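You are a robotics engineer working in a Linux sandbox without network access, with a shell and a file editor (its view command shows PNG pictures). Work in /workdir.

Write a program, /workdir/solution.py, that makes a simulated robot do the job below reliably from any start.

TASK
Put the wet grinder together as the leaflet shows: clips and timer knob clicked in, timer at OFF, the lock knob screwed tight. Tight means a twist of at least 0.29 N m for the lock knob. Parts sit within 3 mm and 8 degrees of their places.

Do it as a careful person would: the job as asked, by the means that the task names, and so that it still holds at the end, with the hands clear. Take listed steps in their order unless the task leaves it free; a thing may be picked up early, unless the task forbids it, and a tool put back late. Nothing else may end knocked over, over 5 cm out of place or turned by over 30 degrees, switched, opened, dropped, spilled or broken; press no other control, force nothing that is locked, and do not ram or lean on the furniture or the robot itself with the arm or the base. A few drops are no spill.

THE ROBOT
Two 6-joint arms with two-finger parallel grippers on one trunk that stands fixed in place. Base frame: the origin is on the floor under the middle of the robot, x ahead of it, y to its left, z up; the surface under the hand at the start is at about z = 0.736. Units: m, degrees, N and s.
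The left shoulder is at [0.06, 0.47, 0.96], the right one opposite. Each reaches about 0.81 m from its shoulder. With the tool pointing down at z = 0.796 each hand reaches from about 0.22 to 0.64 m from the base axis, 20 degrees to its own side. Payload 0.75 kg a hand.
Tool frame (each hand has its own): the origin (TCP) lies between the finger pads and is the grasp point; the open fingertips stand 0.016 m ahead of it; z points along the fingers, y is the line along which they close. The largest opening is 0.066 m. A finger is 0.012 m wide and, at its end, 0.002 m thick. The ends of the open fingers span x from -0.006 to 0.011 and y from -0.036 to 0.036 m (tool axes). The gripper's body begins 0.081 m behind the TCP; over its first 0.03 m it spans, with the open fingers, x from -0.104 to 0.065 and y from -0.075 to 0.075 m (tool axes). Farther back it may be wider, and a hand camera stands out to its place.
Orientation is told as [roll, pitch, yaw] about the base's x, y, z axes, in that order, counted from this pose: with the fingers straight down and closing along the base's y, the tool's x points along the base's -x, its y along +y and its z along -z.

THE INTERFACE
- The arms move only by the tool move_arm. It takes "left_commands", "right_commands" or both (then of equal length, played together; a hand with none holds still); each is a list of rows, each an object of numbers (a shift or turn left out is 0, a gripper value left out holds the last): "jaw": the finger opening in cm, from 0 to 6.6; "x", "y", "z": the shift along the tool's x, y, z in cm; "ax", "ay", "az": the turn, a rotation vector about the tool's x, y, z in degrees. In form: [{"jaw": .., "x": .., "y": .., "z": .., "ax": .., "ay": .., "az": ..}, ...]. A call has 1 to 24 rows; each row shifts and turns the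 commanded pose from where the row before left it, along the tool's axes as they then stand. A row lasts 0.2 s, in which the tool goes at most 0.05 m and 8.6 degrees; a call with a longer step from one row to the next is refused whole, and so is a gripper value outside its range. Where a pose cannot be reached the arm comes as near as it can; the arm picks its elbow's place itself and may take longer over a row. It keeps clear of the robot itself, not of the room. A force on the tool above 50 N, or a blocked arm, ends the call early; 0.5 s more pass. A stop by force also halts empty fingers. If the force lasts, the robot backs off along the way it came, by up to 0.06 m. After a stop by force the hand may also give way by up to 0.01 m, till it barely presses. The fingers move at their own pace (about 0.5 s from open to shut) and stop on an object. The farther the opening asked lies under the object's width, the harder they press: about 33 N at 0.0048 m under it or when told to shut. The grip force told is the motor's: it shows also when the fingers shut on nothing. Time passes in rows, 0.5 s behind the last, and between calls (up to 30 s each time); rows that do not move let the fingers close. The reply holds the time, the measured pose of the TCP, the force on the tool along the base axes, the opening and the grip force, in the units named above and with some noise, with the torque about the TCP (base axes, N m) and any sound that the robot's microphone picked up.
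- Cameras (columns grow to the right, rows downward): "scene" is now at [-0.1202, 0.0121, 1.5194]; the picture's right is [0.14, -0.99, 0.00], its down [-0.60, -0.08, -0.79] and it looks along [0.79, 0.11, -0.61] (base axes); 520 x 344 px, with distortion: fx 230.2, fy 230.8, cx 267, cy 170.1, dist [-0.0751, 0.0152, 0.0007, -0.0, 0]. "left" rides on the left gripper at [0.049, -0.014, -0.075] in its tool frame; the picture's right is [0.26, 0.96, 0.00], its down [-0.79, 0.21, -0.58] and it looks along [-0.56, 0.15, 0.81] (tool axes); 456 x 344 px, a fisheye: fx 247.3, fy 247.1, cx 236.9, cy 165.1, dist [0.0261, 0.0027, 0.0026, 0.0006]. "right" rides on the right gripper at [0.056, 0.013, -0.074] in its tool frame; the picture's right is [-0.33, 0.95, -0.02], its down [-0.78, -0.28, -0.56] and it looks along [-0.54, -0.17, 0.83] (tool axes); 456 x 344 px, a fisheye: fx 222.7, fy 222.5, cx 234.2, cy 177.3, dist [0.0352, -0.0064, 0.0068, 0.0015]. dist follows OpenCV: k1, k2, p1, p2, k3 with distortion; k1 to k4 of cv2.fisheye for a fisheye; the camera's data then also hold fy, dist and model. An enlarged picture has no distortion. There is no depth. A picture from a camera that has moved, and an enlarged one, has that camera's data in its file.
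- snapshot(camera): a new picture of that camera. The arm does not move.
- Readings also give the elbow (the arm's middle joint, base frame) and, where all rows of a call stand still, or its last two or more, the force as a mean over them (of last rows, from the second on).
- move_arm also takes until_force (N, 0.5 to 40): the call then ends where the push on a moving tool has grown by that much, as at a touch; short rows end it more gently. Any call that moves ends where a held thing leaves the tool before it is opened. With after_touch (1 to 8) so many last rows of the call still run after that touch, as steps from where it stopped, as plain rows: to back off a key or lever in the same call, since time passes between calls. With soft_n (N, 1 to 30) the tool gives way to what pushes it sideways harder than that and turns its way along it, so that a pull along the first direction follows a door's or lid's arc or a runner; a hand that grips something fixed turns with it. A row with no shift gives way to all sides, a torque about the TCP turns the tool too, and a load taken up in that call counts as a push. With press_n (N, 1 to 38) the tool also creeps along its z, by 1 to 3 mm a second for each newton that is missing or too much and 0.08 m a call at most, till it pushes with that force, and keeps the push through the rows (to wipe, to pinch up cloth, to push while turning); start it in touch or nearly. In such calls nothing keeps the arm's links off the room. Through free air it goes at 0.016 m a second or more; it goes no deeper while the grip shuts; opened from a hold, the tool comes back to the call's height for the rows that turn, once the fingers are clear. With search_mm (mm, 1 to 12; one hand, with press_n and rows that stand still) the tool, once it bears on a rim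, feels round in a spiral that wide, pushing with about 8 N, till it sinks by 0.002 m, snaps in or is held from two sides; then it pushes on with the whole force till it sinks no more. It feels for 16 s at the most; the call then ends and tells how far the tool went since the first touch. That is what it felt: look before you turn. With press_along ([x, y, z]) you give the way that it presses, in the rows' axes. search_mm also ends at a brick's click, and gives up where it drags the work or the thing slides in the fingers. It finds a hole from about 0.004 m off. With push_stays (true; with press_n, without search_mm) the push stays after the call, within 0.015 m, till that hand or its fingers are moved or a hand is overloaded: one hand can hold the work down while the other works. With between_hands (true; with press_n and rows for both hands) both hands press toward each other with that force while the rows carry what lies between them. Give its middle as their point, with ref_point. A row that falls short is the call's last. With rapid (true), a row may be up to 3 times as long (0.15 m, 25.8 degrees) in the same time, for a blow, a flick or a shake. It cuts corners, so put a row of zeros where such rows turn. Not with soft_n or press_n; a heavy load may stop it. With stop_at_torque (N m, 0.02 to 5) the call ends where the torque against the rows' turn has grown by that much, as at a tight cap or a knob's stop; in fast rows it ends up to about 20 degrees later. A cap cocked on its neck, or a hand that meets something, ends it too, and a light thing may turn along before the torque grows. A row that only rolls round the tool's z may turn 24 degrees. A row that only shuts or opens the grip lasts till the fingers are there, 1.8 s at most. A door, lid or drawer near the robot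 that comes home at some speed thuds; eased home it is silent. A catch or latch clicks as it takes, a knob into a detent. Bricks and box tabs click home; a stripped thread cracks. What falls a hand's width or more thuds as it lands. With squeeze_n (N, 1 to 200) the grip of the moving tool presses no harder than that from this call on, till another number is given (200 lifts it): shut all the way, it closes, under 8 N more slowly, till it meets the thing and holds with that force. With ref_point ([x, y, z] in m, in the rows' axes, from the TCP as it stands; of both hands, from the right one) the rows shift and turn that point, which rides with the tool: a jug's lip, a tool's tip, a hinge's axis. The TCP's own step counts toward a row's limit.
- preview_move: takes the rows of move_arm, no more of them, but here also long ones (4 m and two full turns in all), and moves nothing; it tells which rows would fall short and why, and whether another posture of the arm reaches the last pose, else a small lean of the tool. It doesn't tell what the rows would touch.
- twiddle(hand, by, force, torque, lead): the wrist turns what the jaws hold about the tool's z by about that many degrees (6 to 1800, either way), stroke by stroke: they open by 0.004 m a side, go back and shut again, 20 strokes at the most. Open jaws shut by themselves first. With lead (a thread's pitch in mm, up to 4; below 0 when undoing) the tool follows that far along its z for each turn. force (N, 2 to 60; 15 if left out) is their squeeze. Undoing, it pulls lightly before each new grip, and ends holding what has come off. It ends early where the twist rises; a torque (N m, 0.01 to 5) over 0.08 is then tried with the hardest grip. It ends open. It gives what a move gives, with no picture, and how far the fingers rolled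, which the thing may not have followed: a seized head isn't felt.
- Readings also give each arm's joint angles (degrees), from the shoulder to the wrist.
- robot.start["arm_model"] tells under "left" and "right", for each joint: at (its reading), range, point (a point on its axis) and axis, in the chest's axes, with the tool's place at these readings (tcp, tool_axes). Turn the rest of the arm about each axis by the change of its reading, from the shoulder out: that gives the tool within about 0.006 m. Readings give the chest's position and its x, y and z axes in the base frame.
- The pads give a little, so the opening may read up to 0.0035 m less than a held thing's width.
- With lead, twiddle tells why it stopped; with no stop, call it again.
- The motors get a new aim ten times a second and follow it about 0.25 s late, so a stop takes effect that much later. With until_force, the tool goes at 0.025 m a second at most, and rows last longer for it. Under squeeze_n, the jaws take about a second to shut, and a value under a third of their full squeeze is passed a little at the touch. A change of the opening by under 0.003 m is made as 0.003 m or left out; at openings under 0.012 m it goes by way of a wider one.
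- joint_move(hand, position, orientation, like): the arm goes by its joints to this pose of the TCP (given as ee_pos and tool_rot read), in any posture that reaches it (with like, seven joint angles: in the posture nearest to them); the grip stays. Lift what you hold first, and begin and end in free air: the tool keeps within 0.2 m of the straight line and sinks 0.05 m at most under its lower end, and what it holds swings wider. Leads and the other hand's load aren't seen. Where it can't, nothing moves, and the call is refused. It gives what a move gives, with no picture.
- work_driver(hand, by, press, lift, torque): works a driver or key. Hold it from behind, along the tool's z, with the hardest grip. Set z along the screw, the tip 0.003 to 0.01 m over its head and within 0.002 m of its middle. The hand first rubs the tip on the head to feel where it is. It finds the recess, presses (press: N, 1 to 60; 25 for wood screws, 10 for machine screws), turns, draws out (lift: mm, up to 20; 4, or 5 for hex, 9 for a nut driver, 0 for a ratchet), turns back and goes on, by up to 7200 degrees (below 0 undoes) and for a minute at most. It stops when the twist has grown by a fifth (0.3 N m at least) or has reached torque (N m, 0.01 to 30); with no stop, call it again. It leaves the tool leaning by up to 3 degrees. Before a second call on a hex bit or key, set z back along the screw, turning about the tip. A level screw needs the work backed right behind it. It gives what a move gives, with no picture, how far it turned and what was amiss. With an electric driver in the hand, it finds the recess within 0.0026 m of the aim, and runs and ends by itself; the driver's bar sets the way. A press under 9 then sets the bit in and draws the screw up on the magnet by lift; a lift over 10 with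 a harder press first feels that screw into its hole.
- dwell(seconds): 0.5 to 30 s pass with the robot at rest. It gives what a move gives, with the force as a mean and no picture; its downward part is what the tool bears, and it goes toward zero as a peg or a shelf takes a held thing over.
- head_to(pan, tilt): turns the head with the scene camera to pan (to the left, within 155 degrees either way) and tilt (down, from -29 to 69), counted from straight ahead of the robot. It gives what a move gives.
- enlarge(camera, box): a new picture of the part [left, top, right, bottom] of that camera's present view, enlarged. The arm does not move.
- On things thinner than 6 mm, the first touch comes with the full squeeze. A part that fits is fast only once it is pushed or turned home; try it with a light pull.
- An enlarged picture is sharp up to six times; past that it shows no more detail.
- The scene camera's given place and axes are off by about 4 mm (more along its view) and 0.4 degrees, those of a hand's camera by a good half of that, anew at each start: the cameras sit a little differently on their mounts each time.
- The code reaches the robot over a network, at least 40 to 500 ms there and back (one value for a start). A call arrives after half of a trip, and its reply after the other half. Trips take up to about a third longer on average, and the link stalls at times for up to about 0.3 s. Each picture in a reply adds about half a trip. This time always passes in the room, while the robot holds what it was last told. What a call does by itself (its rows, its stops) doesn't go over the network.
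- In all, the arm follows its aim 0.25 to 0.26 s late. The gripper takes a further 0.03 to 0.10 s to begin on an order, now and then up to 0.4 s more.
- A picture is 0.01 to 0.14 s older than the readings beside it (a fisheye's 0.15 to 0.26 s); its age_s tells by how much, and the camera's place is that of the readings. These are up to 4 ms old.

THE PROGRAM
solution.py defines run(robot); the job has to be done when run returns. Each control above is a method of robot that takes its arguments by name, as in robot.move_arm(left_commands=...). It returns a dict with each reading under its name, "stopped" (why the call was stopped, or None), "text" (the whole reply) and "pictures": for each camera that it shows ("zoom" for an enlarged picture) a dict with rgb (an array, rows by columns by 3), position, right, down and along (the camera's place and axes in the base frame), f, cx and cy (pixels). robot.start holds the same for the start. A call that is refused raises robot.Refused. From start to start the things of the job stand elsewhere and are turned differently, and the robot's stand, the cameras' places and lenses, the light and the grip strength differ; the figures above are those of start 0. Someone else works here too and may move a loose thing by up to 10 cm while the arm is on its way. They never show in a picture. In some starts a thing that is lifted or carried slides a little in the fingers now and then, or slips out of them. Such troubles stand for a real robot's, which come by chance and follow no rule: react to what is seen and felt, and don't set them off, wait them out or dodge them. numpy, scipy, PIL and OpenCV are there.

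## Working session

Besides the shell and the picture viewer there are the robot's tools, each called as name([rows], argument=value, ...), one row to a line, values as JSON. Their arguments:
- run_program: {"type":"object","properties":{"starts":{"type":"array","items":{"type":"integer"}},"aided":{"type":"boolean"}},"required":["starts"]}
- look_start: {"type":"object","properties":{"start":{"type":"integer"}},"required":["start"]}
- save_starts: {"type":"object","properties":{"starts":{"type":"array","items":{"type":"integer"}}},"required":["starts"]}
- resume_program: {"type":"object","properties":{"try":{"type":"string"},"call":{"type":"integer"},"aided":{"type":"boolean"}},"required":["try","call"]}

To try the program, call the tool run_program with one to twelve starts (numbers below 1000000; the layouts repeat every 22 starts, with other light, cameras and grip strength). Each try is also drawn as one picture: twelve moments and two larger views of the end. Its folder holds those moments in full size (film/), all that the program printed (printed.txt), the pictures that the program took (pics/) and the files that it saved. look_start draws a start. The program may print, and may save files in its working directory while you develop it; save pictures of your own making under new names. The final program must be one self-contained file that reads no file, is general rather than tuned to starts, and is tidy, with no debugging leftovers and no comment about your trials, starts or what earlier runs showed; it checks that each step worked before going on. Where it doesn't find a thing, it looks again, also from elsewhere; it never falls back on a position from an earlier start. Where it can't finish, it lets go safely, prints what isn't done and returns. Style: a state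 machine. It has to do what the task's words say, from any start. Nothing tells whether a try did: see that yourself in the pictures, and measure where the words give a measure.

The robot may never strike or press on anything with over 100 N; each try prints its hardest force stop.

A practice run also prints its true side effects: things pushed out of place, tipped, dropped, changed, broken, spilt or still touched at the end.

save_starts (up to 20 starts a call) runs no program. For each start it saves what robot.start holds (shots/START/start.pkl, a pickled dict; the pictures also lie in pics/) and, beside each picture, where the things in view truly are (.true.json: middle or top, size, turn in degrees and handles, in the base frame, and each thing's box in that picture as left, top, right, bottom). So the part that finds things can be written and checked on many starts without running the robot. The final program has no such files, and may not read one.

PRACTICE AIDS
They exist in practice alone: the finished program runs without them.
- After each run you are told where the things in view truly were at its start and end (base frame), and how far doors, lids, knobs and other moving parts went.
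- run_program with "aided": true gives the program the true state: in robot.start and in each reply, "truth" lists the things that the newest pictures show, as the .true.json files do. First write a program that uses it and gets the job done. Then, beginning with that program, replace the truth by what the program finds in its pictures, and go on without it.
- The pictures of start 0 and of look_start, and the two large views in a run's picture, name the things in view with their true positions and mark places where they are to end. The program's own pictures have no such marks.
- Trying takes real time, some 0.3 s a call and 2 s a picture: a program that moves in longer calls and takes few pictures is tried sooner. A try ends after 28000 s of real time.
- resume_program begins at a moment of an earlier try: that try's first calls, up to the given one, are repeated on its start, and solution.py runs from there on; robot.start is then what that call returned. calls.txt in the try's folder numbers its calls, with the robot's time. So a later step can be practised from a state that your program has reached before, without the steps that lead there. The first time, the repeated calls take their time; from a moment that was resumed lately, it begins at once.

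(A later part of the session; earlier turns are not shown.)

```bash
cd /workdir && cat src/70*.py
```

```text
# ---------------------------------------------------------------- the job

def note(*words):
    pass


class Job:
    """A state machine: each state is a method that does one step, checks it and returns the next state."""

    def __init__(self, robot):
        self.robot = robot
        self.belief = Belief()
        self.arms = [Arm(robot, side, self.belief) for side in ("left", "right")]
        self.scene = Scene(robot, self.belief, self.arms)
        self.planner = Planner(self.scene)
        self.todo = self.scene.parts[1:]
        self.arm = self.plan = self.upright = None
        self.setbacks = self.pulls = self.spin = 0

    @property
    def part(self):
        return self.todo[0]

    def run(self, state=None):
        state = state or self.survey
        while state:
            try:
                state = self.step(state)
            except (Trouble, self.robot.Refused) as trouble:
                print(trouble)
                self.setbacks += 1
                state = self.recover if self.setbacks < 3 else None

    def step(self, state):
        return state()

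    # moves and looks that several states use

    @staticmethod
    def home(arm):
        return tool_pose((0.25, arm.sign * 0.44, 1.08), 0, 0)

    def use(self, arm):
        """Only one arm is over the table at a time."""
        if self.arm not in (None, arm):
            self.travel(self.home(self.arm))
            self.arm.jump(self.arm.joints(self.home(self.arm)))
        self.arm = arm

    def travel(self, goal, jaw=None):
        way = self.planner.route(self.arm, goal)
        self.arm.follow(np.vstack([way, way[-1:]]), jaw=jaw, jaw_row=len(way) // 2)

    def look(self, *lead):
        """Looks from the working hand; tells whether the first of the given parts, if it shows, is where it was expected."""
        matches = self.scene.look(self.arm, lead=lead)
        return all(matches[part].score > SEEN for part in lead[:1] if part in matches)

    def viewpoint(self, target, distance, turn=0, tilt=5, spin=0):
        """The hand's pose from which its camera looks at a target."""
        camera = self.arm.camera.T
        R = tool_pose(target, heading_of(target - self.arm.root[:3, 3]) + turn * DEG, tilt * DEG)[:3, :3] @ rot_z(spin * DEG)
        return pose(target - R @ (camera[:3, 3] + distance * camera[:3, 2]), R)

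    def miss(self, goal):
        """Where the fingertips are against where a pose would have them."""
        return apply(self.arm.hand.world, FINGERTIP) - apply(goal, FINGERTIP)

    def settle(self, goal, tolerance=1.3 * MM, tries=3):
        for _ in range(tries):
            if np.linalg.norm(self.miss(goal) * [1, 1, 0.7]) < tolerance and np.linalg.norm(
                    difference(goal, self.arm.hand.world)[3:]) < DEG:
                return
            self.correct(goal)

    def correct(self, goal):
        self.travel(goal) if self.arm.load > HEAVY else self.arm.slide(goal)

    def close_on(self, part, grip, width):
        """Comes down on a part from above, after a last look, and shuts the fingers on it."""
        arm = self.arm
        self.travel(shifted(part.world @ grip, HOVER * UP), jaw=width + PICK_GAP)
        self.belief.loosen(part, spread((1, 1, 0.2), (0.2, 0.2, 2)))
        if not self.look(part):
            part.lose()
            raise Trouble(f"the {part.name} is not where it was")
        goal = part.world @ grip
        self.settle(shifted(goal, HOVER * UP), 4 * MM, 1)
        arm.slide(shifted(goal, 0.5 * MM * UP))
        self.settle(goal, 1.6 * MM, 2)
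        note("at grip", self.miss(goal) / MM)
        if np.linalg.norm(self.miss(goal)) > 4.5 * MM:
            part.lose()
            raise Trouble(f"the fingers did not get round the {part.name}")
        arm.set_jaw(0)
        note("width", arm.width / MM, width / MM)
        if not -5 * MM < arm.width - width < 3 * MM:
            part.lose()
            raise Trouble(f"the fingers did not close on the {part.name}")

    def check_held(self):
        if abs(self.arm.width - self.plan.width) > 6 * MM:
            self.arm.held, self.part.found = None, False
            raise Trouble(f"the {self.part.name} has slipped out of the fingers")

    def look_at_held(self):
        self.check_held()
        self.belief.loosen(self.arm.grip, spread((1.2, 0.2, 1.2), (1, 4, 1)))
        if not self.look(self.part, self.part.seat.parent):
            self.belief.loosen(self.arm.grip, spread((5, 0.3, 5), (4, 15, 4)))
            if not self.look(self.part):
                raise Trouble(f"the {self.part.name} does not lie well in the fingers")

    def placing(self, where):
        """The hand's pose, with the least turn from the planned one, that brings the held part to a pose."""
        poses = where @ self.part.sized(self.part.kind.alike) @ self.arm.hand.seen_from(self.part)
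        return poses[np.argmax((poses[:, :3, :3] * self.upright[:3, :3]).sum((1, 2)))]

    def let_go(self, parent):
        arm, part = self.arm, self.arm.held
        self.belief.hang(part, parent)
        self.belief.loosen(part, spread(1.5, 3))
        if part.mass < HEAVY:
            arm.relax()
        arm.held = None
        arm.follow(arm.q[None], jaw=self.plan.width + RELEASE_GAP, free=False)

    def skew(self):
        """How far the cradle is turned from where the leaflet shows it."""
        return wrap(yaw_of(self.scene.cradle.T) - yaw_of(self.scene.cradle.seat.T), np.pi)

    def swing(self, start, angle):
        """Postures that take the hand from a pose round the shaft."""
        hub = self.scene.base.point(SHAFT_TIP * MM * UP)
        return np.array([self.arm.joints(about(hub, rot_z(share * angle)) @ start) for share in eased(int(abs(angle) / (7 * DEG)) + 3)])

    def jolt(self):
        """After a touch, the base may have slid and the cradle turned."""
        self.belief.loosen(self.scene.base, spread((1, 1, 0), (0, 0, 0.4)))
        if self.scene.cradle not in self.todo:
            self.belief.loosen(self.scene.cradle, spread((0.3, 0.3, 0), (0.3, 0.3, 5)))

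    def press(self, goal):
        """Presses down harder and harder; tells whether something snapped."""
        arm, before = self.arm, 4
        for force in range(14, 50, 4):
            q = arm.joints(shifted(goal, self.miss(goal)[2] * UP))
            arm.push(np.array([q, q]), np.outer([(before + force) / 2, force], -UP), 0)
            note("press", force, self.miss(goal) / MM, arm.force)
            before = force
            if "snap" in arm.heard or arm.aim is None or np.linalg.norm(arm.force) > 43:
                break
        snapped = "snap" in arm.heard
        arm.relax()
        return snapped

    # states

    def survey(self):
        for arm in self.arms:
            self.scene.calibrate_camera(arm)
            arm.jump(arm.joints(self.home(arm)))
        self.scene.survey()
        self.planner.uneven = [stone.at for stone in self.scene.named("stone")]
        return self.calibrate

    def calibrate(self):
        """Learns how each hand truly stands against its readings from looks at the things on the table."""
        scene = self.scene
        for arm in self.arms:
            self.use(arm)
            near = np.mean([p.at for p in scene.known(scene.base) if arm.sign * (p.at - scene.base.at)[1] > 0], axis=0)
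            top = scene.base.point(BASE_TOP * MM * UP)
            for view in ((near, 0.33, 0, -10, 0), (near, 0.3, 50, 20, 70), (near, 0.3, -50, 20, -70), (top, 0.32, 0, 10, 0)):
                goal = self.viewpoint(*view)
                if leeway(arm.joints(goal)) > 0:
                    self.travel(goal)
                    self.look()
        return self.pull_base

    def base_shift(self):
        """The straight shift that brings the base nearest to the arms and keeps it on the table and off other things."""
        scene, base = self.scene, self.scene.base
        outline = base.point(base.shape.solids[1].surface(0.02))
        outline = outline[outline[:, 2] < base.at[2] + 2 * MM]
        outline = outline[base.shape.solids[1].distance(base.local(outline + 0.02 * UP)) > -MM]
        outline = np.vstack([outline + z * UP for z in (0.005, 0.015, 0.04)])
        shifts = np.array([(x, y, 0) for x in np.arange(0, -0.2, -0.005) for y in np.arange(-0.06, 0.061, 0.005)])
        others = scene.known(base) + scene.boards
        need = min(8 * MM, distances(outline, others, 0.01).min())
        moved = outline + shifts[:, None]
        free = distances(moved, others, 0.01).min(1) >= need
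        overhang = (np.polyval(scene.front, moved[..., 1]) - moved[..., 0]).max(1)
        free &= (overhang < 40 * MM) & (moved[..., 0].min(1) > 0.21)
        left, right = (np.linalg.norm((base.at + shifts - arm.root[:3, 3])[:, :2], axis=1) for arm in self.arms)
        cost = (np.maximum(right, 0.53) + 0.4 * np.maximum(left, 0.53) + 0.1 * np.linalg.norm(shifts, axis=1)
                + 4 * np.maximum(left, 0.6) + 2 * np.maximum(np.minimum(left, right), 0.59) + 1.2 * np.maximum(overhang, 0))
        free &= cost < cost[np.linalg.norm(shifts, axis=1).argmin()] - 0.02 * self.pulls
        for shift in shifts[free][np.argsort(cost[free])]:
            if distances(outline + np.linspace(0, shift, 12)[:, None], others, 0.01).min() >= need - MM:
                return shift if np.linalg.norm(shift) > 12 * MM else None

    def pull_base(self):
        """Draws the base by its shaft toward the table's edge, where the hands can reach down into the drum."""
        self.pulls += 1
        base, shift = self.scene.base, self.base_shift()
        note("shift", shift)
        if shift is None or self.pulls > 3:
            return self.choose
        own = np.array([hold.cost for hold in base.kind.holds])
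        choices = []
        for arm in self.arms:
            options = self.planner.options(arm, base, base.world, 2 * PICK_GAP, HOVER, own + 0.3 * (arm is not self.arm))
            options.cost += 4 * (1 - (options.poses[..., :3, 1] @ unit(shift)) ** 2) + strain(arm, pose(shift) @ options.poses, 0)
            choices.append(Plan(options.best()[0], arm, base, *options.best()[1:]))
        plan = min(choices, key=lambda choice: choice.cost)
        self.use(plan.arm)
        arm = self.arm
        self.close_on(base, plan.grip, plan.width)
        drag = 12.0
        for _ in range(5):
            step = shift * min(1, 0.06 / np.linalg.norm(shift))
            before = apply(arm.hand.world, FINGERTIP)
            goal = shifted(arm.hand.world, step)
            goal[2, 3] = (base.world @ plan.grip)[2, 3]
            arm.push(goal, drag * (unit(step) + 0.4 * UP), 4 * MM, gentle=True)
            arm.relax()
            moved = (apply(arm.hand.world, FINGERTIP) - before) * [1, 1, 0]
            drag = np.clip(drag + 0.7 * (step - moved) @ unit(step) / MM, 5, 38 - 0.13 * np.linalg.norm(step) / MM)
            lost = arm.width < plan.width - 5 * MM
            base.T = shifted(base.T, moved / (1 + lost))
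            self.belief.loosen(base, spread([4, 4, 0] + lost * np.abs(moved) / (3 * MM), (0, 0, 3)))
            self.look(base)
            note("pulled", shift, moved, drag)
            shift = self.base_shift()
            if lost or shift is None or np.linalg.norm(shift) < 0.022:
                break
        arm.set_jaw(plan.width + 2 * PICK_GAP)
        self.belief.loosen(base, spread((0.5, 0.5, 0), (0, 0, 0.3)))
        arm.slide(shifted(arm.hand.world, 0.02 * UP - 0.07 * arm.hand.world[:3, 2]), 25 * MM)
        self.look(base)
        return self.pull_base

    def choose(self):
        """Plans the next part of the leaflet."""
        if not self.todo:
            return self.finish
        part = self.part
        if part.name == "sleeve" and abs(self.skew()) > 2 * DEG:
            self.spin = -self.skew()
            return self.turn_cradle
        if not part.found:
            return self.find
        holder = self.scene.named(part.kind.on)[0]
        taken = [other.seat.T for other in self.scene.named(part.name) if other not in self.todo]
        plans = []
        for T in part.sized(part.kind.seats):
            if not any(np.allclose(T, other, atol=0.01) for other in taken):
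                part.seat = Frame(T, holder)
                plans.append((self.planner.plan(part), part.seat))
        self.plan, part.seat = min(plans, key=lambda entry: entry[0].cost if entry[0] else np.inf)
        if self.plan is None:
            raise Trouble(f"no hold brings the {part.name} to its place")
        self.spin = self.plan.spin
        note("plan", part.name, self.plan.arm.side, self.plan.cost, tilt_of(self.plan.grip) / DEG, self.plan.stopover is not None, self.plan.spin / DEG)
        return self.turn_cradle if self.plan.spin else self.pick

    def turn_cradle(self):
        """Turns the cradle by its hub."""
        cradle = self.scene.cradle
        plan = self.planner.stroke(cradle, self.spin, self.arm)
        note("stroke", plan.arm.side, self.spin / DEG, plan.spin / DEG, tilt_of(plan.grip) / DEG)
        self.use(plan.arm)
        arm = self.arm
        self.close_on(cradle, plan.grip, plan.width)
        before = arm.hand.world
        arm.push(self.swing(cradle.world @ plan.grip, plan.spin), 0, 0)
        cradle.T = cradle.T @ pose(R=rot_z(yaw_of(arm.hand.world @ inverse(before))))
        arm.set_jaw(plan.width + PICK_GAP)
        arm.slide(arm.leaned(shifted(arm.hand.world, HOVER * UP)))
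        self.jolt()
        self.look(cradle)
        note("turned", self.skew() / DEG)
        return self.choose

    def find(self):
        self.use(None)
        self.scene.search(self.scene.head, self.scene.overview())
        if not self.part.found:
            raise Trouble(f"the {self.part.name} is not to be seen")
        return self.choose

    def pick(self):
        plan, part = self.plan, self.part
        self.use(plan.arm)
        arm = self.arm
        self.close_on(part, plan.grip, plan.width)
        slid = (part.seen_from(arm.hand) @ plan.grip)[:3] @ np.r_[FINGERTIP, 1] - FINGERTIP
        self.belief.put(arm.grip, arm.hand, pose(FINGERTIP), spread((1, 0.4, 1), (1.5, 2, 1.5)))
        self.belief.put(part, arm.grip, pose(slid * [1, 0, 1] - FINGERTIP) @ inverse(plan.grip), spread(0, 0))
        arm.held = part
        arm.slide(shifted(arm.hand.world, HOVER * UP), free=part.mass < 0.2)
        self.check_held()
        if part.mass > 0.2:
            rising = arm.force[2]
            arm.slide(shifted(arm.hand.world, -10 * MM * UP), 4 * MM, free=False)
            part.mass = float(np.clip(-(rising + arm.force[2]) / 2 / 9.8, 0.7 * part.kind.mass, 2 * part.kind.mass))
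            note("mass", rising, arm.force[2])
        return self.carry if plan.stopover is None else self.set_aside

    def set_aside(self):
        """Lays the part down where it can be taken in a better hold or by the other hand."""
        arm, part, where = self.arm, self.part, self.plan.stopover
        self.upright = self.planner.placing(arm, part, where, HOVER)
        self.travel(shifted(self.upright, 20 * MM * UP))
        self.look_at_held()
        arm.slide(shifted(self.placing(where), -MM * UP), 7 * MM, free=False)
        self.let_go(self.scene.table)
        arm.slide(shifted(arm.hand.world, HOVER * UP))
        part.found = self.look(part)
        return self.choose

    def carry(self):
        part = self.part
        goal = self.planner.placing(self.arm, part, part.seat.world, part.entry + 7 * MM)
        self.travel(self.arm.leaned(shifted(goal, self.planner.rise(part) * UP)))
        self.upright = goal
        return self.align

    def align(self):
        """Brings the held part exactly over its seat."""
        part = self.part
        above = (part.entry + 7 * MM) * UP
        self.belief.loosen(self.scene.base, spread((0.3, 0.3, 0.1), (0, 0, 0.2)))
        for _ in range(4):
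            self.look_at_held()
            goal = shifted(self.placing(part.seat.world), above)
            twist = difference(goal, self.arm.hand.world)
            note("align", twist / spread(1, 1), difference(self.arm.grip.T, pose(FINGERTIP)) / spread(1, 1))
            if (np.abs(twist) < spread((3, 3, 12), 2)).all():
                break
            self.correct(goal)
        self.settle(goal, MM)
        return self.insert

    def insert(self):
        arm, part = self.arm, self.part
        goal = self.placing(part.seat.world)
        for height in [part.entry - 26 * MM] * int(part.entry > 40 * MM) + [0]:
            arm.push(shifted(goal, (height - 2 * MM) * UP), -2 * UP, 5 * MM if height or part.entry < 40 * MM else 9 * MM)
            note("insert", height / MM, self.miss(goal) / MM, arm.force)
            if self.miss(goal)[2] > height + (10 if height else 5) * MM:
                arm.push(shifted(goal, (part.entry + 7 * MM) * UP), 0, 6 * MM)
                self.setbacks += 1
                if self.setbacks > 2:
                    raise Trouble(f"the {part.name} does not go into its place")
                self.jolt()
                return self.align
        if part.name == "timer knob":
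            note("snapped", self.press(goal))
        return self.release

    def release(self):
        arm, part = self.arm, self.part
        self.let_go(part.seat.parent)
        arm.slide(shifted(arm.hand.world, HOVER * UP))
        self.jolt()
        seen = self.look(part, part.seat.parent)
        errors = [difference(part.T @ T, part.seat.T) for T in part.sized(part.kind.alike)]
        error = min(errors, key=lambda twist: np.linalg.norm(twist[3:]))
        note("seated", part.name, seen, error / spread(1, 1))
        self.belief.put(part, part.seat.parent, nudged(part.seat.T, error * [1, 1, 0, 0, 0, 1]), spread((0.5, 0.5, 0.3), (0.3, 0.3, 1)))
        return self.click if part.name == "clip" else self.tick_off

    def click(self):
        """Presses the clip home with the lowest edge of the shut fingertips."""
        arm, R = self.arm, self.arm.hand.world[:3, :3]
        tip = FINGERTIP - [np.clip(40 * R[2, 0], -4, 4) * MM, 0, 0]
        goal = pose(self.part.point((-MM, 0, self.part.shape.top)), R) @ pose(-tip)
        arm.slide(shifted(goal, 12 * MM * UP), jaw=0)
        self.settle(shifted(goal, 12 * MM * UP))
        arm.push(shifted(goal, -2 * MM * UP), -4 * UP, 5 * MM)
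        note("snapped", self.press(goal))
        arm.push(shifted(goal, HOVER * UP), 0, 10 * MM)
        arm.set_jaw(0.04)
        self.jolt()
        self.look(self.scene.cradle)
        return self.tick_off

    def tick_off(self):
        self.todo.pop(0)
        self.setbacks = 0
        return self.choose

    def recover(self):
        arm = self.arm
        if arm and not arm.held:
            arm.set_jaw(min(arm.width + 0.02, WIDEST))
            self.use(None)
        return self.choose if not (arm and arm.held) else None

    def finish(self):
        self.use(None)


def run(robot):
    Job(robot).run()
```

```bash
cd /workdir && cat dev/dbg.py dev/hook.py dev/off.py dev/sim.py dev/replay.py tools/simall.sh tools/l.sh tools/f.py tools/build.py tools/rep.py; cat /tmp/x.py; ls runs | tail -30
```

```text
class Proxy:
    def __init__(s,robot): s.r=robot;s.n=0;s.t=0;s.truth=None;s.log=[]
    def __getstate__(s): return dict(n=s.n,t=s.t,truth=None,log=[])
    def __setstate__(s,d): s.__dict__.update(d)
    def __getattr__(s,k):
        a=getattr(s.__dict__['r'],k)
        if k in('start','Refused'): return a
        def f(**kw):
            s.n+=1;r=a(**kw);s.t=r.get('time_s',s.t)
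            if r.get('pictures'): s.truth=r.get('truth')
            s.log.append((s.n,k,kw,{x:y for x,y in r.items() if x!='pictures'}))
            x=[l for l in r['text'].splitlines() if any(w in l.lower() for w in('sound','heard','click','thud','crack'))]
            if x: note('SOUND',x)
            return r
        return f
PX=None;LOGF=None;NP=[0];JOB=None
def note(*w):
    print('%d %.0fs'%(PX.n,PX.t),*[np.round(x,1 if np.abs(x).max()>.9 else 3).tolist() if isinstance(x,(np.ndarray,float)) else x for x in w],file=LOGF,flush=True)
_ob=Belief.observe
def _observe(self,view,bodies,others,*a,**k):
    m=_ob(self,view,bodies,others,*a,**k);p=JOB.todo[0] if JOB.todo else None
    cv2.imwrite('v%03d.jpg'%PX.n,overlay(view,list(m)+(JOB.arm.fingers if JOB.arm else []),others,label=' '*22+'%s %s'%(JOB.now,p and p.name)))
    pickle.dump(dict(raw=view.raw,lens={k:v for k,v in vars(view).items() if k in('focus','centre','lens','dist')},cam=view.camera.world,scale=self.scale,truth=PX.truth,state=JOB.now,side=JOB.arm and JOB.arm.side,hand=JOB.arm and JOB.arm.hand.world,width=JOB.arm and JOB.arm.width,
        bodies=[(JOB.scene.parts.index(b),b.name,b.world,getattr(b.parent,'name','grip'),m[b].score if b in m else None) for b in bodies]),open('w%03d.pkl'%PX.n,'wb'))
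    s=' '.join('%s:%.2f/%d'%(b.name[:4],x.score,x.count) for b,x in m.items() if b in(p,JOB.scene.base,JOB.scene.cradle) or x.score<.4)
    e=''
    for b in m:
        T=[b.middle-t['centre'] for t in PX.truth or [] if TRUE.get(t['name'])==b.name]
        if T and b in(p,JOB.scene.base): e+=' %s%s'%(b.name[:4],(min(T,key=np.linalg.norm)*1000).round(1).tolist())
    note('  look',len(m),s,e);return m
Belief.observe=_observe
class Done(Exception): pass
def tr(name,near):
    return min([t for t in PX.truth if TRUE.get(t['name'])==name],key=lambda t:np.linalg.norm(near-t['centre']))
def save(self,name):
    class Pk(pickle.Pickler):
        def persistent_id(s,o):
            if isinstance(o,type) and globals().get(o.__name__) is o and o.__module__==Job.__module__: return o.__name__
            return SHAPES.get(id(o))
    with open('ck_%03d_%s_%s.pkl'%(PX.n,self.now,name.split()[0]),'wb') as f: Pk(f).dump(self)
def _step(self,state):
    self.now=state.__name__;name=self.todo[0].name if self.todo else '-'
    note('==',self.now,name,'cpu %.0f'%time.process_time())
    save(self,name)
    if STOP(self.now,name): raise Done
    try: return state()
    except Trouble as t: note('TROUBLE',t);raise
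Job.step=_step
View.__getstate__=lambda s:{k:v for k,v in vars(s).items() if k not in('rgb','tone','fields','raw')}
KINDS=catalogue();catalogue=lambda:KINDS
SHAPES={**{id(k):('kind',i) for i,k in enumerate(KINDS)},**{id(k.shape):('shape',i) for i,k in enumerate(KINDS)},**{id(v):('finger',i) for i,v in FINGERS.items()}}
STOP=lambda state,part:False
RESUME=None;AFTER=None
def unpickle(path):
    class Up(pickle.Unpickler):
        def persistent_load(s,i): return globals()[i] if isinstance(i,str) else FINGERS[i[1]] if i[0]=='finger' else KINDS[i[1]] if i[0]=='kind' else KINDS[i[1]].shape
    return Up(open(path,'rb')).load()
def run(robot):
    global PX,LOGF,JOB
    LOGF=open('log.txt','w')
    try:
        if RESUME and robot.start.get('time_s',1)>0:
            JOB=unpickle(RESUME);PX=JOB.robot;PX.r=robot
            AFTER(JOB) if AFTER else JOB.run(getattr(JOB,JOB.now))
        else:
            pickle.dump(robot.start,open('start.pkl','wb'));PX=Proxy(robot);JOB=Job(PX);JOB.run()
    except Done: pass
    except Exception: print(traceback.format_exc()[-900:])
    save(JOB,'END');pickle.dump(PX.log,open('calls.pkl','wb'));print('left:',[p.name for p in JOB.todo][:1])
import pickle,time,os,sys,traceback
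np.set_printoptions(suppress=True,linewidth=200,precision=3)
def overlay(view,bodies,others,k=1.5,label=''):
    im=cv2.resize(cv2.cvtColor(view.raw,cv2.COLOR_RGB2BGR),None,fx=k,fy=k,interpolation=cv2.INTER_CUBIC)
    for b in bodies:
        _,uv,n=view.outline(b,others,gap=2.5)
        if len(uv):
            for p,s in zip((uv+.5)*k-.5,view.agreement(uv,n)): cv2.circle(im,(int(p[0]*8),int(p[1]*8)),6,(0,255,0) if s>.3 else (255,0,255),-1,cv2.LINE_AA,3)
    cv2.putText(im,label,(2,14),0,.5,(0,0,0),3);cv2.putText(im,label,(2,14),0,.5,(0,255,255))
    return im
_vi=View.__init__
def _vinit(self,picture,camera): _vi(self,picture,camera);self.raw=np.asarray(picture['rgb'],np.uint8)
View.__init__=_vinit
TRUE={'grinder motor base':'base','drive coupling':'coupling','grinder drum':'drum','seal collar':'collar','roller cradle':'cradle','roller stone':'stone','batter wiper':'wiper','thrust washer':'washer','drum cover':'cover','axle clip':'clip','lock knob':'lock knob','timer knob':'timer knob','pressure sleeve':'sleeve'}
import glob
for f in sorted(glob.glob('/workdir/src/*.py'))+['/workdir/dev/hook.py','/workdir/dev/dbg.py']: exec(compile(open(f).read(),f,'exec'))
def note(*w): print(*w)
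def ck(run,n): return unpickle(sorted(glob.glob('/workdir/runs/%s/ck_%s*'%(run,n)))[-1])
# offline plan of the whole job: python dev/sim.py START.. ; parts are teleported
import sys
exec(open('/workdir/dev/off.py').read())
def note(*w): pass
def ready(s,run='038'):
    J=ck('%s_start%d'%(run,s),'*choose_coupling');S=J.scene;J.planner.fouling={}
    for p in S.parts: p.found=p in J.belief.slots
    if s in(1,3):
        S.base.T=shifted(S.base.T,np.array({1:(-.08,0,0),3:(-.045,-.03,0)}[s]))
    return J
def sim(J,until=None):
    S=J.scene;out=[];n=0
    while J.todo and J.part.name!=until:
        p=J.part;t=time.process_time();n+=1
        if n>60: break
        try: st=J.choose()
        except Trouble as e: st=None;out.append('\n  !!%s'%p.name)
        t=time.process_time()-t
        if st==J.find:
            p.found=True;p.seat=Frame(p.sized(p.kind.seats)[0],S.named(p.kind.on)[0]);out.append('?'+p.name)
        elif st==J.turn_cradle:
            try: pl=J.planner.stroke(S.cradle,J.spin,J.arm);out.append('turn%s%.0f'%(pl.arm.side[0],pl.spin/DEG));a=pl.spin
            except Trouble: out.append('!!turn');a=J.spin
            S.cradle.T=S.cradle.T@pose(R=rot_z(a));continue
        elif st:
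            pl=J.plan;J.arm=pl.arm
            out.append('%s:%s%.1f/%.0f%s%s'%(p.name[:4],pl.arm.side[0],pl.cost,180-tilt_of(p.world@pl.grip)/DEG,'>' if pl.stopover is not None else '','(%.0fs)'%t if t>4 else ''))
            if pl.stopover is not None: p.parent=S.table;p.T=inverse(S.table.world)@pl.stopover;continue
        p.parent,p.T=p.seat.parent,p.seat.T;J.todo.pop(0)
    return ' '.join(out)
if __name__=='__main__' and len(sys.argv)>1:
    for s in map(int,sys.argv[1:]):
        J=ready(s);print(s,'D',[round(float(np.linalg.norm((J.scene.base.at-a.root[:3,3])[:2])),3) for a in J.arms],sim(J),flush=True)
# replays a run's recorded replies offline: J=replay('038_start7') or replay(run,'ckname')
exec(open('/workdir/dev/off.py').read())
import json
class Fake:
    class Refused(Exception): pass
    def __init__(s,run,after=0):
        d='/workdir/runs/'+run;L=pickle.load(open(d+'/calls.pkl','rb'))
        s.start=pickle.load(open(d+'/start.pkl' if os.path.exists(d+'/start.pkl') else '/workdir/shots/%s/start.pkl'%run.split('start')[1],'rb'))
        P=[f for f in sorted(glob.glob(d+'/pics/*.png'),key=lambda f:int(f.split('/')[-1].split('_')[0])) if '/000_' not in f]
        N=[n for n,k,_,_ in L if k in('snapshot','enlarge')];s.P=dict(zip(N,P[-len(N):]));s.L=[l for l in L if l[0]>after]
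    def pic(s,n):
        f=s.P[n];p=json.load(open(f[:-3]+'json'));p=p.get('camera',p) if isinstance(p.get('camera'),dict) else p;p['rgb']=cv2.imread(f)[...,::-1].copy();return p
    def __getattr__(s,k):
        def f(**kw):
            n,kk,_,r=s.L.pop(0);assert k==kk,(n,k,kk);s.n=n
            if n in s.P: r['pictures']={'zoom' if k=='enlarge' else kw['camera']:s.pic(n)}
            return r
        return f
Belief.observe=_ob;Job.step=lambda self,state:state()
def replay(run,name=None):
    if name is None: return Job(Fake(run))
    J=ck(run,name);J.robot.r=Fake(run,J.robot.n);return J
export OMP_NUM_THREADS=1
python dev/sim.py 0 1 2 3 4 5 > /tmp/a.txt 2>&1 &  python dev/sim.py 6 7 8 9 10 11 > /tmp/b.txt 2>&1; wait; cat /tmp/a.txt /tmp/b.txt
# compact log of a run (default: newest)
for d in $(ls -d /workdir/runs/${1:-$(ls /workdir/runs | tail -1 | cut -c1-3)}*); do echo "## $(basename $d)"; grep -v "${2:-==\|look\|align\|width\|press\|at grip\|mass}" $d/log.txt | cut -c1-${3:-130}; done
import pickle,sys,glob
d=sorted(glob.glob('/workdir/runs/'+sys.argv[1]+'*'))[-1];a,b=int(sys.argv[2]),int(sys.argv[3])
for n,k,kw,r in pickle.load(open(d+'/calls.pkl','rb')):
    if a<=n<=b and k not in('snapshot','enlarge'):
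        s=kw.get('hand') or ('left' if 'left_commands' in kw else 'right')
        print(n,k[:5],s[0],len(kw.get(s+'_commands',[])),r[s+'_ee_pos'],'F',r[s+'_contact_force'],'M',r[s+'_moment'],'q',[round(x) for i,x in enumerate(r[s+'_joint angles']) if i!=2],r[s+'_gripper_width'],(r['stopped'] or '')[11:70])
import glob,sys
s=''.join(open(f).read() for f in sorted(glob.glob('/workdir/src/*.py')))
for f in sys.argv[1:]: s+='\n\n'+open(f).read()
open('/workdir/solution.py','w').write(s)
compile(s,'solution.py','exec');print(len(s.splitlines()),'lines')
def rep(f,*pairs):
    f='/workdir/'+f;s=open(f).read()
    for a,b in zip(pairs[::2],pairs[1::2]):
        assert s.count(a)==1,(f,s.count(a),a[:80])
        s=s.replace(a,b)
    open(f,'w').write(s)
def between(f,a,b,new):
    f='/workdir/'+f;s=open(f).read();assert s.count(a)==1,(f,s.count(a),a);i=s.index(a);j=s.index(b,i+len(a)) if b else len(s)
    open(f,'w').write(s[:i]+new+s[j:])
RESUME='/workdir/runs/037_start9/ck_382_insert_lock.pkl'
def AFTER(J):
    arm,part=J.arm,J.part;hub=J.scene.base.point(SHAFT_TIP*MM*UP)
    M=lambda:np.array(arm.reply[arm.side+'_moment'])
    cost,J.upright,spin=J.planner.arc(arm,shifted(J.placing(part.seat.world),10*MM*UP),hub,-2*np.pi)
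    note('arc',cost,spin/DEG)
    J.travel(shifted(J.upright,15*MM*UP));J.align()
    goal=shifted(J.placing(part.seat.world),(part.entry-3*MM)*UP)
    arm.push(goal,-4*UP,4*MM);note('touch',J.miss(goal)/MM,arm.force,M())
    J.look(part);note(tr('lock knob',part.at))
    for k in range(26):
        start=shifted(goal,J.miss(goal)[2]*UP)
        arm.push(J.swing(start,spin),-3*UP*(k<2),0,stop_at_torque=1.0)
        note('stroke',k,J.miss(about(hub,rot_z(spin))@goal)/MM,arm.force,M()*10,arm.width/MM)
        if k==0: J.belief.hang(part,J.scene.base);arm.held=None
        arm.set_jaw(0.05)
        J.jolt();J.belief.loosen(part,spread((.1,.1,1),0));J.look(part);t=tr('lock knob',part.at);note('true',t['centre'],t['yaw'],t['tilt'],part.T[2,3]/MM/part.scale,tr('cradle',part.at)['yaw'])
        hub=J.scene.base.point(SHAFT_TIP*MM*UP)
        goal=pose(part.at,goal[:3,:3]@J.plan.grip[:3,:3].T)@J.plan.grip
        arm.follow(J.swing(goal,spin)[::-1][::2].tolist() and np.vstack([J.swing(goal,spin)[::-1][1:],arm.joints(goal)]))
        arm.set_jaw(0);note('closed',J.miss(goal)/MM,arm.force,M()*10)
022_start9
023_start9
024_start9
025_start11
025_start9
026_start11
027_start9
028_start9
029_start9
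030_start9
031_start9
032_start9
033_start9
034_start9
035_start9
036_start9
037_start9
038_start0
038_start1
038_start10
038_start11
038_start2
038_start3
038_start4
038_start5
038_start6
038_start7
038_start8
038_start9
039_start9
```

```bash
cd /workdir && bash tools/l.sh 039 '==\|look\|align' 170 | head -60; grep -h "pulled\|shift\|TROUBLE\|stopped" runs/038_start{1,3,5}/log.txt | cut -c1-150; ls runs/037_start9 | grep -v "^[vw][0-9]" | head -100 | tr '\n' ' '
```

```text
## 039_start9
382 608s arc 0.544 -180.0
387 616s touch [-0.3, -1.8, 3.3] [24.1, 22.5, 7.4] [-0.16, 0.23, 0.16]
388 616s {'name': 'lock knob', 'centre': [0.392, -0.037, 0.977], 'size': [0.041, 0.041, 0.029], 'yaw': -161.0, 'tilt': 1, 'foot_top_z': [0.962, 0.992]}
390 624s stroke 0 [-0.4, 2.3, -2.6] [-12.9, -24.8, -8.1] [8.0, -3.2, 2.3] 39.4
392 625s true [0.393, -0.035, 0.971] 18.0 0 210.9 -106.0
395 634s closed [-1.5, 0.6, 0.0] [-21.3, -19.5, -1.2] [-0.6, -2.2, -1.6]
397 641s stroke 1 [0.5, 1.1, -0.8] [-11.5, -20.3, 0.3] [-0.9, -2.0, 2.3] 39.4
399 642s true [0.393, -0.035, 0.971] -162.0 0 210.3 -106.0
402 651s closed [-1.0, 0.1, 0.3] [-18.8, -17.0, -1.7] [1.6, -0.5, -1.1]
404 658s stroke 2 [0.0, 1.5, -0.5] [-10.2, -18.4, -0.2] [-0.1, 1.0, 2.1] 39.4
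406 658s true [0.393, -0.035, 0.97] 19.0 0 209.5 -106.0
409 667s closed [-0.8, 0.0, -0.9] [-21.8, -19.0, -2.1] [3.5, -2.1, -1.9]
411 674s stroke 3 [0.0, 1.3, -1.7] [-9.6, -18.7, -0.3] [0.4, -3.1, 2.0] 39.4
413 675s true [0.393, -0.035, 0.969] -160.0 0 208.9 -106.0
416 684s closed [-1.4, 0.6, -2.5] [8.7, 7.4, 6.6] [-5.6, 1.5, 1.3]
418 690s stroke 4 [0.9, 0.9, -2.9] [-8.3, -17.8, -0.4] [0.2, 1.5, 2.8] 39.4
420 692s true [0.393, -0.035, 0.969] 20.0 0 208.3 -106.0
423 701s closed [-0.1, -0.5, -2.1] [-18.8, -16.7, -0.8] [2.2, -0.3, -1.3]
425 708s stroke 5 [-0.5, 1.9, -2.7] [-9.8, -18.7, -0.4] [-0.3, 1.0, 1.9] 39.4
427 708s true [0.393, -0.035, 0.968] -159.0 0 207.7 -106.0
430 718s closed [-0.7, 0.3, -2.1] [-20.0, -17.2, -1.8] [4.1, -1.8, -2.0]
432 724s stroke 6 [0.2, 1.2, -2.6] [-9.3, -18.3, 0.6] [-0.5, 2.4, 2.1] 39.4
434 725s true [0.393, -0.035, 0.968] 21.0 0 207.1 -106.0
437 734s closed [-0.3, 0.0, -2.3] [-19.7, -17.7, -2.4] [3.9, -2.1, -1.7]
439 741s stroke 7 [0.1, 1.3, -2.9] [-8.3, -17.5, 1.0] [-0.3, -1.9, 2.2] 39.4
441 742s true [0.393, -0.035, 0.967] -159.0 0 206.5 -106.0
444 751s closed [-1.4, 1.1, -2.6] [17.7, 14.0, 10.6] [-5.3, 1.1, 0.9]
446 758s stroke 8 [0.7, 1.6, -3.3] [-8.5, -18.7, 0.7] [0.8, 2.4, 2.5] 39.4
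448 759s true [0.393, -0.035, 0.966] 21.0 0 206.0 -106.0
451 768s closed [-0.3, 0.2, -1.0] [-20.0, -17.1, -2.1] [3.0, -1.2, -2.4]
453 775s stroke 9 [-0.3, 2.2, -1.6] [-8.6, -20.3, -1.1] [0.2, -2.4, 2.4] 39.4
455 776s true [0.392, -0.035, 0.966] -159.0 0 205.4 -106.0
458 785s closed [-0.5, 0.0, -1.5] [-18.1, -16.2, -1.6] [2.4, -0.7, -1.2]
460 792s stroke 10 [-0.4, 2.4, -2.1] [-9.4, -22.0, 0.2] [3.8, -0.6, 10.3] 39.7
462 793s true [0.392, -0.035, 0.965] 25.0 0 205.0 -106.0
465 802s closed [-1.1, 0.5, -1.1] [-19.3, -16.1, -1.2] [2.1, -0.7, -0.7]
467 812s stroke 11 [-3.8, 4.9, -1.1] [-12.4, -20.3, -0.6] [1.8, -0.2, 7.0] 39.7
469 814s true [0.392, -0.035, 0.965] 18.0 0 205.0 -106.0
472 823s closed [-1.5, 1.0, -2.2] [-22.2, -19.4, -1.8] [5.0, -3.1, -2.9]
474 833s stroke 12 [-4.2, 5.0, -1.7] [-12.8, -21.0, 0.1] [2.8, -2.5, 7.1] 39.7
476 834s true [0.392, -0.035, 0.965] 16.0 0 205.0 -106.0
479 843s closed [-0.4, 0.2, -1.4] [-21.4, -19.5, -1.8] [5.0, -2.2, -2.6]
481 854s stroke 13 [-4.2, 5.1, -1.4] [-11.9, -19.7, -0.4] [4.2, -2.8, 7.1] 39.7
483 855s true [0.392, -0.035, 0.965] 15.0 0 204.9 -107.0
486 864s closed [-0.3, 0.0, -1.2] [18.4, 15.6, 12.3] [-5.5, 1.2, 0.8]
488 873s stroke 14 [-4.7, 5.0, -1.2] [-10.4, -18.4, 0.2] [2.9, -2.9, 7.7] 39.7
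490 874s true [0.392, -0.035, 0.965] 13.0 0 204.9 -107.0
493 883s closed [0.4, -0.1, -1.3] [-22.7, -19.9, -2.6] [6.5, -4.0, -3.9]
495 892s stroke 15 [-2.3, 3.6, -1.2] [-12.8, -22.0, -0.2] [3.0, -2.6, 7.4] 40.0
497 893s true [0.392, -0.035, 0.965] 11.0 0 204.8 -107.0
500 903s closed [0.1, 0.2, -1.1] [20.9, 16.1, 14.5] [-6.0, 2.2, 3.2]
502 910s stroke 16 [-3.3, 4.4, -0.8] [-10.6, -20.1, -0.1] [4.5, -1.4, 7.9] 40.0
504 911s true [0.392, -0.035, 0.965] 10.0 0 204.8 -107.0
507 920s closed [-0.1, 0.6, -1.5] [-21.9, -20.5, -1.8] [6.7, -3.4, -3.3]
509 931s stroke 17 [-1.9, 3.3, -1.0] [-13.8, -24.1, -0.2] [2.3, -2.8, 8.4] 40.0
511 932s true [0.392, -0.035, 0.965] 8.0 0 204.6 -107.0
514 940s closed [-0.166, 0.656, -0.458] [2.8, 2.5, 3.1] [-0.1, 1.3, 0.5]
516 950s stroke 18 [-3.4, 4.1, 1.0] [-12.4, -20.9, -0.3] [3.3, -2.0, 9.1] 40.0
518 951s true [0.392, -0.035, 0.965] 7.0 0 204.7 -107.0
30 42s shift [-0.11, -0.0, 0.0]
37 54s the right arm was stopped: stopped in row 6 (right hand): the force on the tool 
40 56s pulled [-0.11, -0.0, 0.0] [-0.001, -0.001, 0.0] 30.2
41 59s the right arm was stopped: stopped in row 4 (right hand): the force on the tool 
44 60s pulled [-0.11, 0.005, 0.0] [-0.002, -0.0, 0.0] 30.2
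45 63s the right arm was stopped: stopped in row 5 (right hand): the force on the tool 
48 65s pulled [-0.11, -0.0, 0.0] [-0.003, -0.0, -0.0] 30.2
49 68s the right arm was stopped: stopped in row 5 (right hand): the force on the tool 
52 69s pulled [-0.105, 0.005, 0.0] [-0.003, -0.0, -0.0] 30.2
53 72s the right arm was stopped: stopped in row 4 (right hand): the force on the tool 
56 74s pulled [-0.1, 0.005, 0.0] [-0.003, -0.001, -0.0] 30.2
59 78s shift [-0.1, 0.005, 0.0]
64 85s the right arm was stopped: stopped in row 6 (right hand): the force on the tool 
67 87s pulled [-0.1, 0.005, 0.0] [-0.001, -0.001, 0.0] 30.2
68 90s the right arm was stopped: stopped in row 4 (right hand): the force on the tool 
71 92s pulled [-0.095, 0.005, 0.0] [-0.002, -0.0, 0.0] 30.2
72 94s the right arm was stopped: stopped in row 4 (right hand): the force on the tool 
75 96s pulled [-0.095, 0.005, 0.0] [-0.002, -0.0, 0.0] 30.2
76 98s the right arm was stopped: stopped in row 4 (right hand): the force on the tool 
79 100s pulled [-0.095, 0.005, 0.0] [-0.002, -0.001, -0.0] 30.2
80 102s the right arm was stopped: stopped in row 5 (right hand): the force on the tool 
83 104s pulled [-0.095, 0.005, 0.0] [-0.003, -0.0, 0.0] 30.2
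86 108s shift [-0.09, 0.005, 0.0]
91 115s the right arm was stopped: stopped in row 6 (right hand): the force on the tool 
94 117s pulled [-0.09, 0.005, 0.0] [-0.002, -0.001, -0.0] 30.2
95 119s the right arm was stopped: stopped in row 4 (right hand): the force on the tool 
98 121s pulled [-0.09, 0.005, 0.0] [-0.003, -0.0, 0.0] 30.2
99 124s the right arm was stopped: stopped in row 4 (right hand): the force on the tool 
102 125s pulled [-0.085, 0.005, 0.0] [-0.002, -0.0, 0.0] 30.2
103 128s the right arm was stopped: stopped in row 5 (right hand): the force on the tool 
106 130s pulled [-0.085, 0.005, 0.0] [-0.002, -0.0, -0.0] 30.2
107 132s the right arm was stopped: stopped in row 5 (right hand): the force on the tool 
110 134s pulled [-0.085, 0.005, 0.0] [-0.003, -0.0, 0.0] 30.2
113 138s shift [-0.08, 0.005, 0.0]
29 52s shift [-0.07, -0.03, 0.0]
38 76s the left arm was stopped: stopped in row 16 (left hand): the force on the tool p
41 78s pulled [-0.07, -0.03, 0.0] [-0.021, 0.002, 0.0] 30.2
42 82s the left arm was stopped: stopped in row 8 (left hand): the force on the tool pa
45 85s pulled [-0.05, -0.03, 0.0] [-0.002, 0.0, 0.0] 30.4
46 88s the left arm was stopped: stopped in row 7 (left hand): the force on the tool pa
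49 91s pulled [-0.045, -0.03, 0.0] [0.0, 0.0, 0.0] 31.0
50 94s the left arm was stopped: stopped in row 6 (left hand): the force on the tool pa
53 97s pulled [-0.045, -0.03, 0.0] [0.0, 0.0, -0.0] 31.0
54 101s the left arm was stopped: stopped in row 9 (left hand): the force on the tool pa
57 103s pulled [-0.045, -0.03, 0.0] [0.0, 0.0, -0.0] 31.0
60 108s shift [-0.045, -0.03, 0.0]
65 119s the left arm was stopped: stopped in row 13 (left hand): the force on the tool p
68 122s pulled [-0.045, -0.03, 0.0] [-0.003, 0.0, -0.0] 31.0
69 126s the left arm was stopped: stopped in row 8 (left hand): the force on the tool pa
72 128s pulled [-0.045, -0.03, 0.0] [0.0, 0.0, 0.0] 31.0
73 132s the left arm was stopped: stopped in row 7 (left hand): the force on the tool pa
76 134s pulled [-0.045, -0.03, 0.0] [0.0, 0.0, 0.0] 31.0
77 139s the left arm was stopped: stopped in row 8 (left hand): the force on the tool pa
80 141s pulled [-0.045, -0.03, 0.0] [0.0, 0.0, 0.0] 31.0
81 145s the left arm was stopped: stopped in row 8 (left hand): the force on the tool pa
84 148s pulled [-0.05, -0.035, 0.0] [0.0, -0.0, 0.0] 30.2
87 153s shift None
30 46s shift [-0.1, -0.035, 0.0]
41 68s pulled [-0.1, -0.035, 0.0] [-0.037, -0.004, 0.0] 28.9
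44 75s pulled [-0.065, -0.03, 0.0] [-0.037, -0.012, 0.0] 30.2
45 80s the left arm was stopped: stopped in row 9 (left hand): the arm was blocked; the
48 82s pulled [-0.025, -0.02, 0.0] [0.0, -0.0, -0.0] 33.8
49 86s the left arm was stopped: stopped in row 10 (left hand): the arm was blocked; th
52 88s pulled [-0.025, -0.02, 0.0] [0.0, 0.0, 0.0] 33.8
55 94s pulled [-0.025, -0.02, 0.0] [-0.031, -0.027, 0.0] 27.4
58 99s shift None
calls.pkl calls.txt ck_174_choose_stone.pkl ck_174_turn_cradle_stone.pkl ck_182_choose_stone.pkl ck_182_pick_stone.pkl ck_189_carry_stone.pkl ck_191_align_stone.pkl ck_195_insert_stone.pkl ck_196_release_stone.pkl ck_200_choose_clip.pkl ck_200_pick_clip.pkl ck_200_tick_off_stone.pkl ck_205_carry_clip.pkl ck_206_align_clip.pkl ck_212_insert_clip.pkl ck_213_release_clip.pkl ck_217_click_clip.pkl ck_231_choose_clip.pkl ck_231_pick_clip.pkl ck_231_tick_off_clip.pkl ck_237_carry_clip.pkl ck_238_align_clip.pkl ck_242_insert_clip.pkl ck_243_release_clip.pkl ck_247_click_clip.pkl ck_262_choose_wiper.pkl ck_262_pick_wiper.pkl ck_262_tick_off_clip.pkl ck_269_carry_wiper.pkl ck_270_align_wiper.pkl ck_276_insert_wiper.pkl ck_277_release_wiper.pkl ck_281_choose_wiper.pkl ck_281_pick_wiper.pkl ck_281_tick_off_wiper.pkl ck_288_carry_wiper.pkl ck_289_align_wiper.pkl ck_295_insert_wiper.pkl ck_296_release_wiper.pkl ck_300_choose_sleeve.pkl ck_300_tick_off_wiper.pkl ck_300_turn_cradle_sleeve.pkl ck_309_choose_sleeve.pkl ck_309_turn_cradle_sleeve.pkl ck_318_choose_sleeve.pkl ck_318_turn_cradle_sleeve.pkl ck_326_choose_sleeve.pkl ck_326_turn_cradle_sleeve.pkl ck_334_choose_sleeve.pkl ck_334_pick_sleeve.pkl ck_342_carry_sleeve.pkl ck_343_align_sleeve.pkl ck_349_insert_sleeve.pkl ck_350_release_sleeve.pkl ck_354_choose_washer.pkl ck_354_pick_washer.pkl ck_354_tick_off_sleeve.pkl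 ck_362_carry_washer.pkl ck_363_align_washer.pkl ck_366_insert_washer.pkl ck_367_release_washer.pkl ck_371_choose_lock.pkl ck_371_pick_lock.pkl ck_371_tick_off_washer.pkl ck_377_carry_lock.pkl ck_378_align_lock.pkl ck_382_insert_END.pkl ck_382_insert_lock.pkl film film.png log.txt pics printed.txt solution.py 
```

View /workdir/start0/pics/000_scene.png

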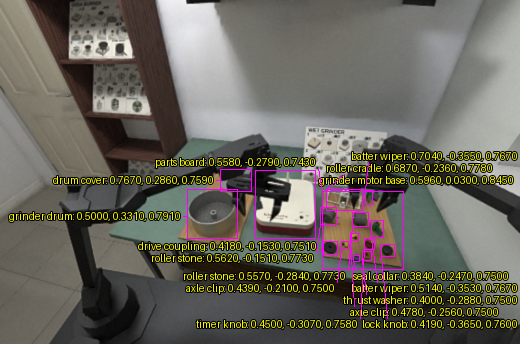

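```bash
cd /workdir && cat runs/03[4-7]_start9/log.txt runs/02[7-9]_start9/log.txt | grep "insert\|seated\|turned\|stroke" | grep -v == | cut -c1-120 | head -50; grep -n "heard" runs/037_start9/log.txt runs/03[0-6]_start9/log.txt | head -5
```

```text
84 129s insert 111.4 [0.6, 1.4, 111.0] [6.4, 7.7, 6.6]
85 132s insert 0.0 [0.7, 1.0, -1.1] [1.9, -0.6, 8.7]
89 136s seated coupling True [0.8, 0.9, -1.7, -0.3, 0.3, -0.1]
110 198s insert 99.6 [1.6, -0.0, 91.1] [24.5, -34.4, -8.3]
111 202s insert 0.0 [2.1, 0.5, 1.4] [4.0, -4.8, -3.7]
114 205s seated drum True [0.356, -0.673, 0.719, -0.235, -0.147, -0.081]
128 229s insert 50.6 [1.1, 0.9, 49.8] [6.8, 8.4, 8.1]
129 231s insert 0.0 [0.5, 0.4, -1.1] [7.2, 7.2, 9.9]
133 235s seated collar True [0.8, 1.5, -0.8, 1.5, -1.5, -0.1]
152 266s insert 40.9 [1.0, -0.1, 39.0] [14.7, 17.8, 2.3]
153 267s insert 0.0 [0.354, 0.071, -0.162] [8.5, 9.6, 14.5]
157 272s seated cradle False [0.769, 0.408, 0.543, -0.1, 0.224, -0.163]
170 297s insert 0.0 [1.4, 1.5, 0.8] [4.6, 6.6, 9.1]
174 300s seated stone True [2.0, -0.2, 0.1, -0.2, 0.3, 0.5]
191 336s insert 0.0 [7.3, -0.0, 36.6] [-0.1, -3.2, 29.0]
197 343s insert 0.0 [7.3, 0.8, 35.8] [-0.7, -5.5, 29.7]
203 350s insert 0.0 [7.1, 1.1, 35.6] [7.0, 7.6, 33.3]
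174 300s stroke right 75.0 75.0 174.9
182 315s turned 74.8
196 344s insert 0.0 [0.4, 1.0, 2.9] [8.6, 10.3, 15.4]
200 347s seated stone True [0.105, -0.457, 0.122, -0.145, 0.351, -0.319]
213 367s insert 0.0 [1.5, 0.5, -1.5] [12.6, 16.6, 13.9]
217 371s seated clip True [-2.5, -0.4, -0.2, -1.7, 7.5, 1.8]
243 407s insert 0.0 [0.532, 0.187, -0.4] [3.2, 4.1, 9.7]
247 411s seated clip True [3.6, -0.6, -0.2, 0.2, 1.0, -0.2]
277 451s insert 0.0 [1.1, 1.1, -1.2] [6.5, 7.7, 14.9]
281 455s seated wiper True [-0.9, -1.5, -1.3, -0.9, 1.9, 0.1]
296 480s insert 0.0 [0.2, 0.3, -2.0] [10.1, 12.5, 13.1]
300 483s seated wiper True [-0.6, 0.0, -1.4, -0.0, 1.5, -0.4]
300 483s stroke right -77.1 -77.1 175.3
309 497s turned 2.2
309 497s stroke right -2.2 -2.2 175.0
318 509s turned 2.6
318 509s stroke right -2.6 -2.6 175.2
326 518s turned 2.9
326 518s stroke right -2.9 -2.9 175.2
334 528s turned 0.432
350 557s insert 0.0 [1.8, -0.9, 2.4] [0.9, -2.8, 4.4]
354 560s seated sleeve True [0.3, 0.2, 0.9, -0.5, -1.4, 0.1]
367 584s insert 0.0 [1.1, 1.0, -0.4] [3.4, 3.1, 7.2]
371 588s seated washer True [0.2, 0.9, -0.5, -2.0, -1.5, 0.1]
62 97s insert 107.9 [1.5, 1.0, 107.8] [5.7, 5.7, 6.9]
63 101s insert 0.0 [1.2, 0.9, -1.1] [5.5, 4.5, 6.7]
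66 103s seated coupling True [0.8, 0.5, -1.8, -0.1, 0.1, -0.0]
87 162s insert 96.1 [0.1, -0.8, 91.0] [20.2, -27.3, -6.6]
88 167s insert 0.0 [0.9, -1.4, 1.5] [7.6, -10.7, 1.0]
91 170s seated drum True [0.587, -0.472, -0.398, 0.37, 0.74, 0.198]
104 194s insert 49.2 [1.0, 0.4, 52.9] [15.3, 20.0, 5.2]
105 196s insert 0.0 [1.3, 0.3, 0.8] [-3.0, -5.0, 8.3]
108 199s seated collar True [0.6, 0.8, 0.8, 1.4, -2.2, -0.1]
runs/032_start9/log.txt:23:245 374s SOUND ['heard: snap']
runs/032_start9/log.txt:26:250 377s SOUND ['heard: pop']
runs/033_start9/log.txt:8:217 346s SOUND ['heard: snap']
runs/034_start9/log.txt:1:221 349s SOUND ['heard: pop']
runs/034_start9/log.txt:20:258 384s SOUND ['heard: snap']
```

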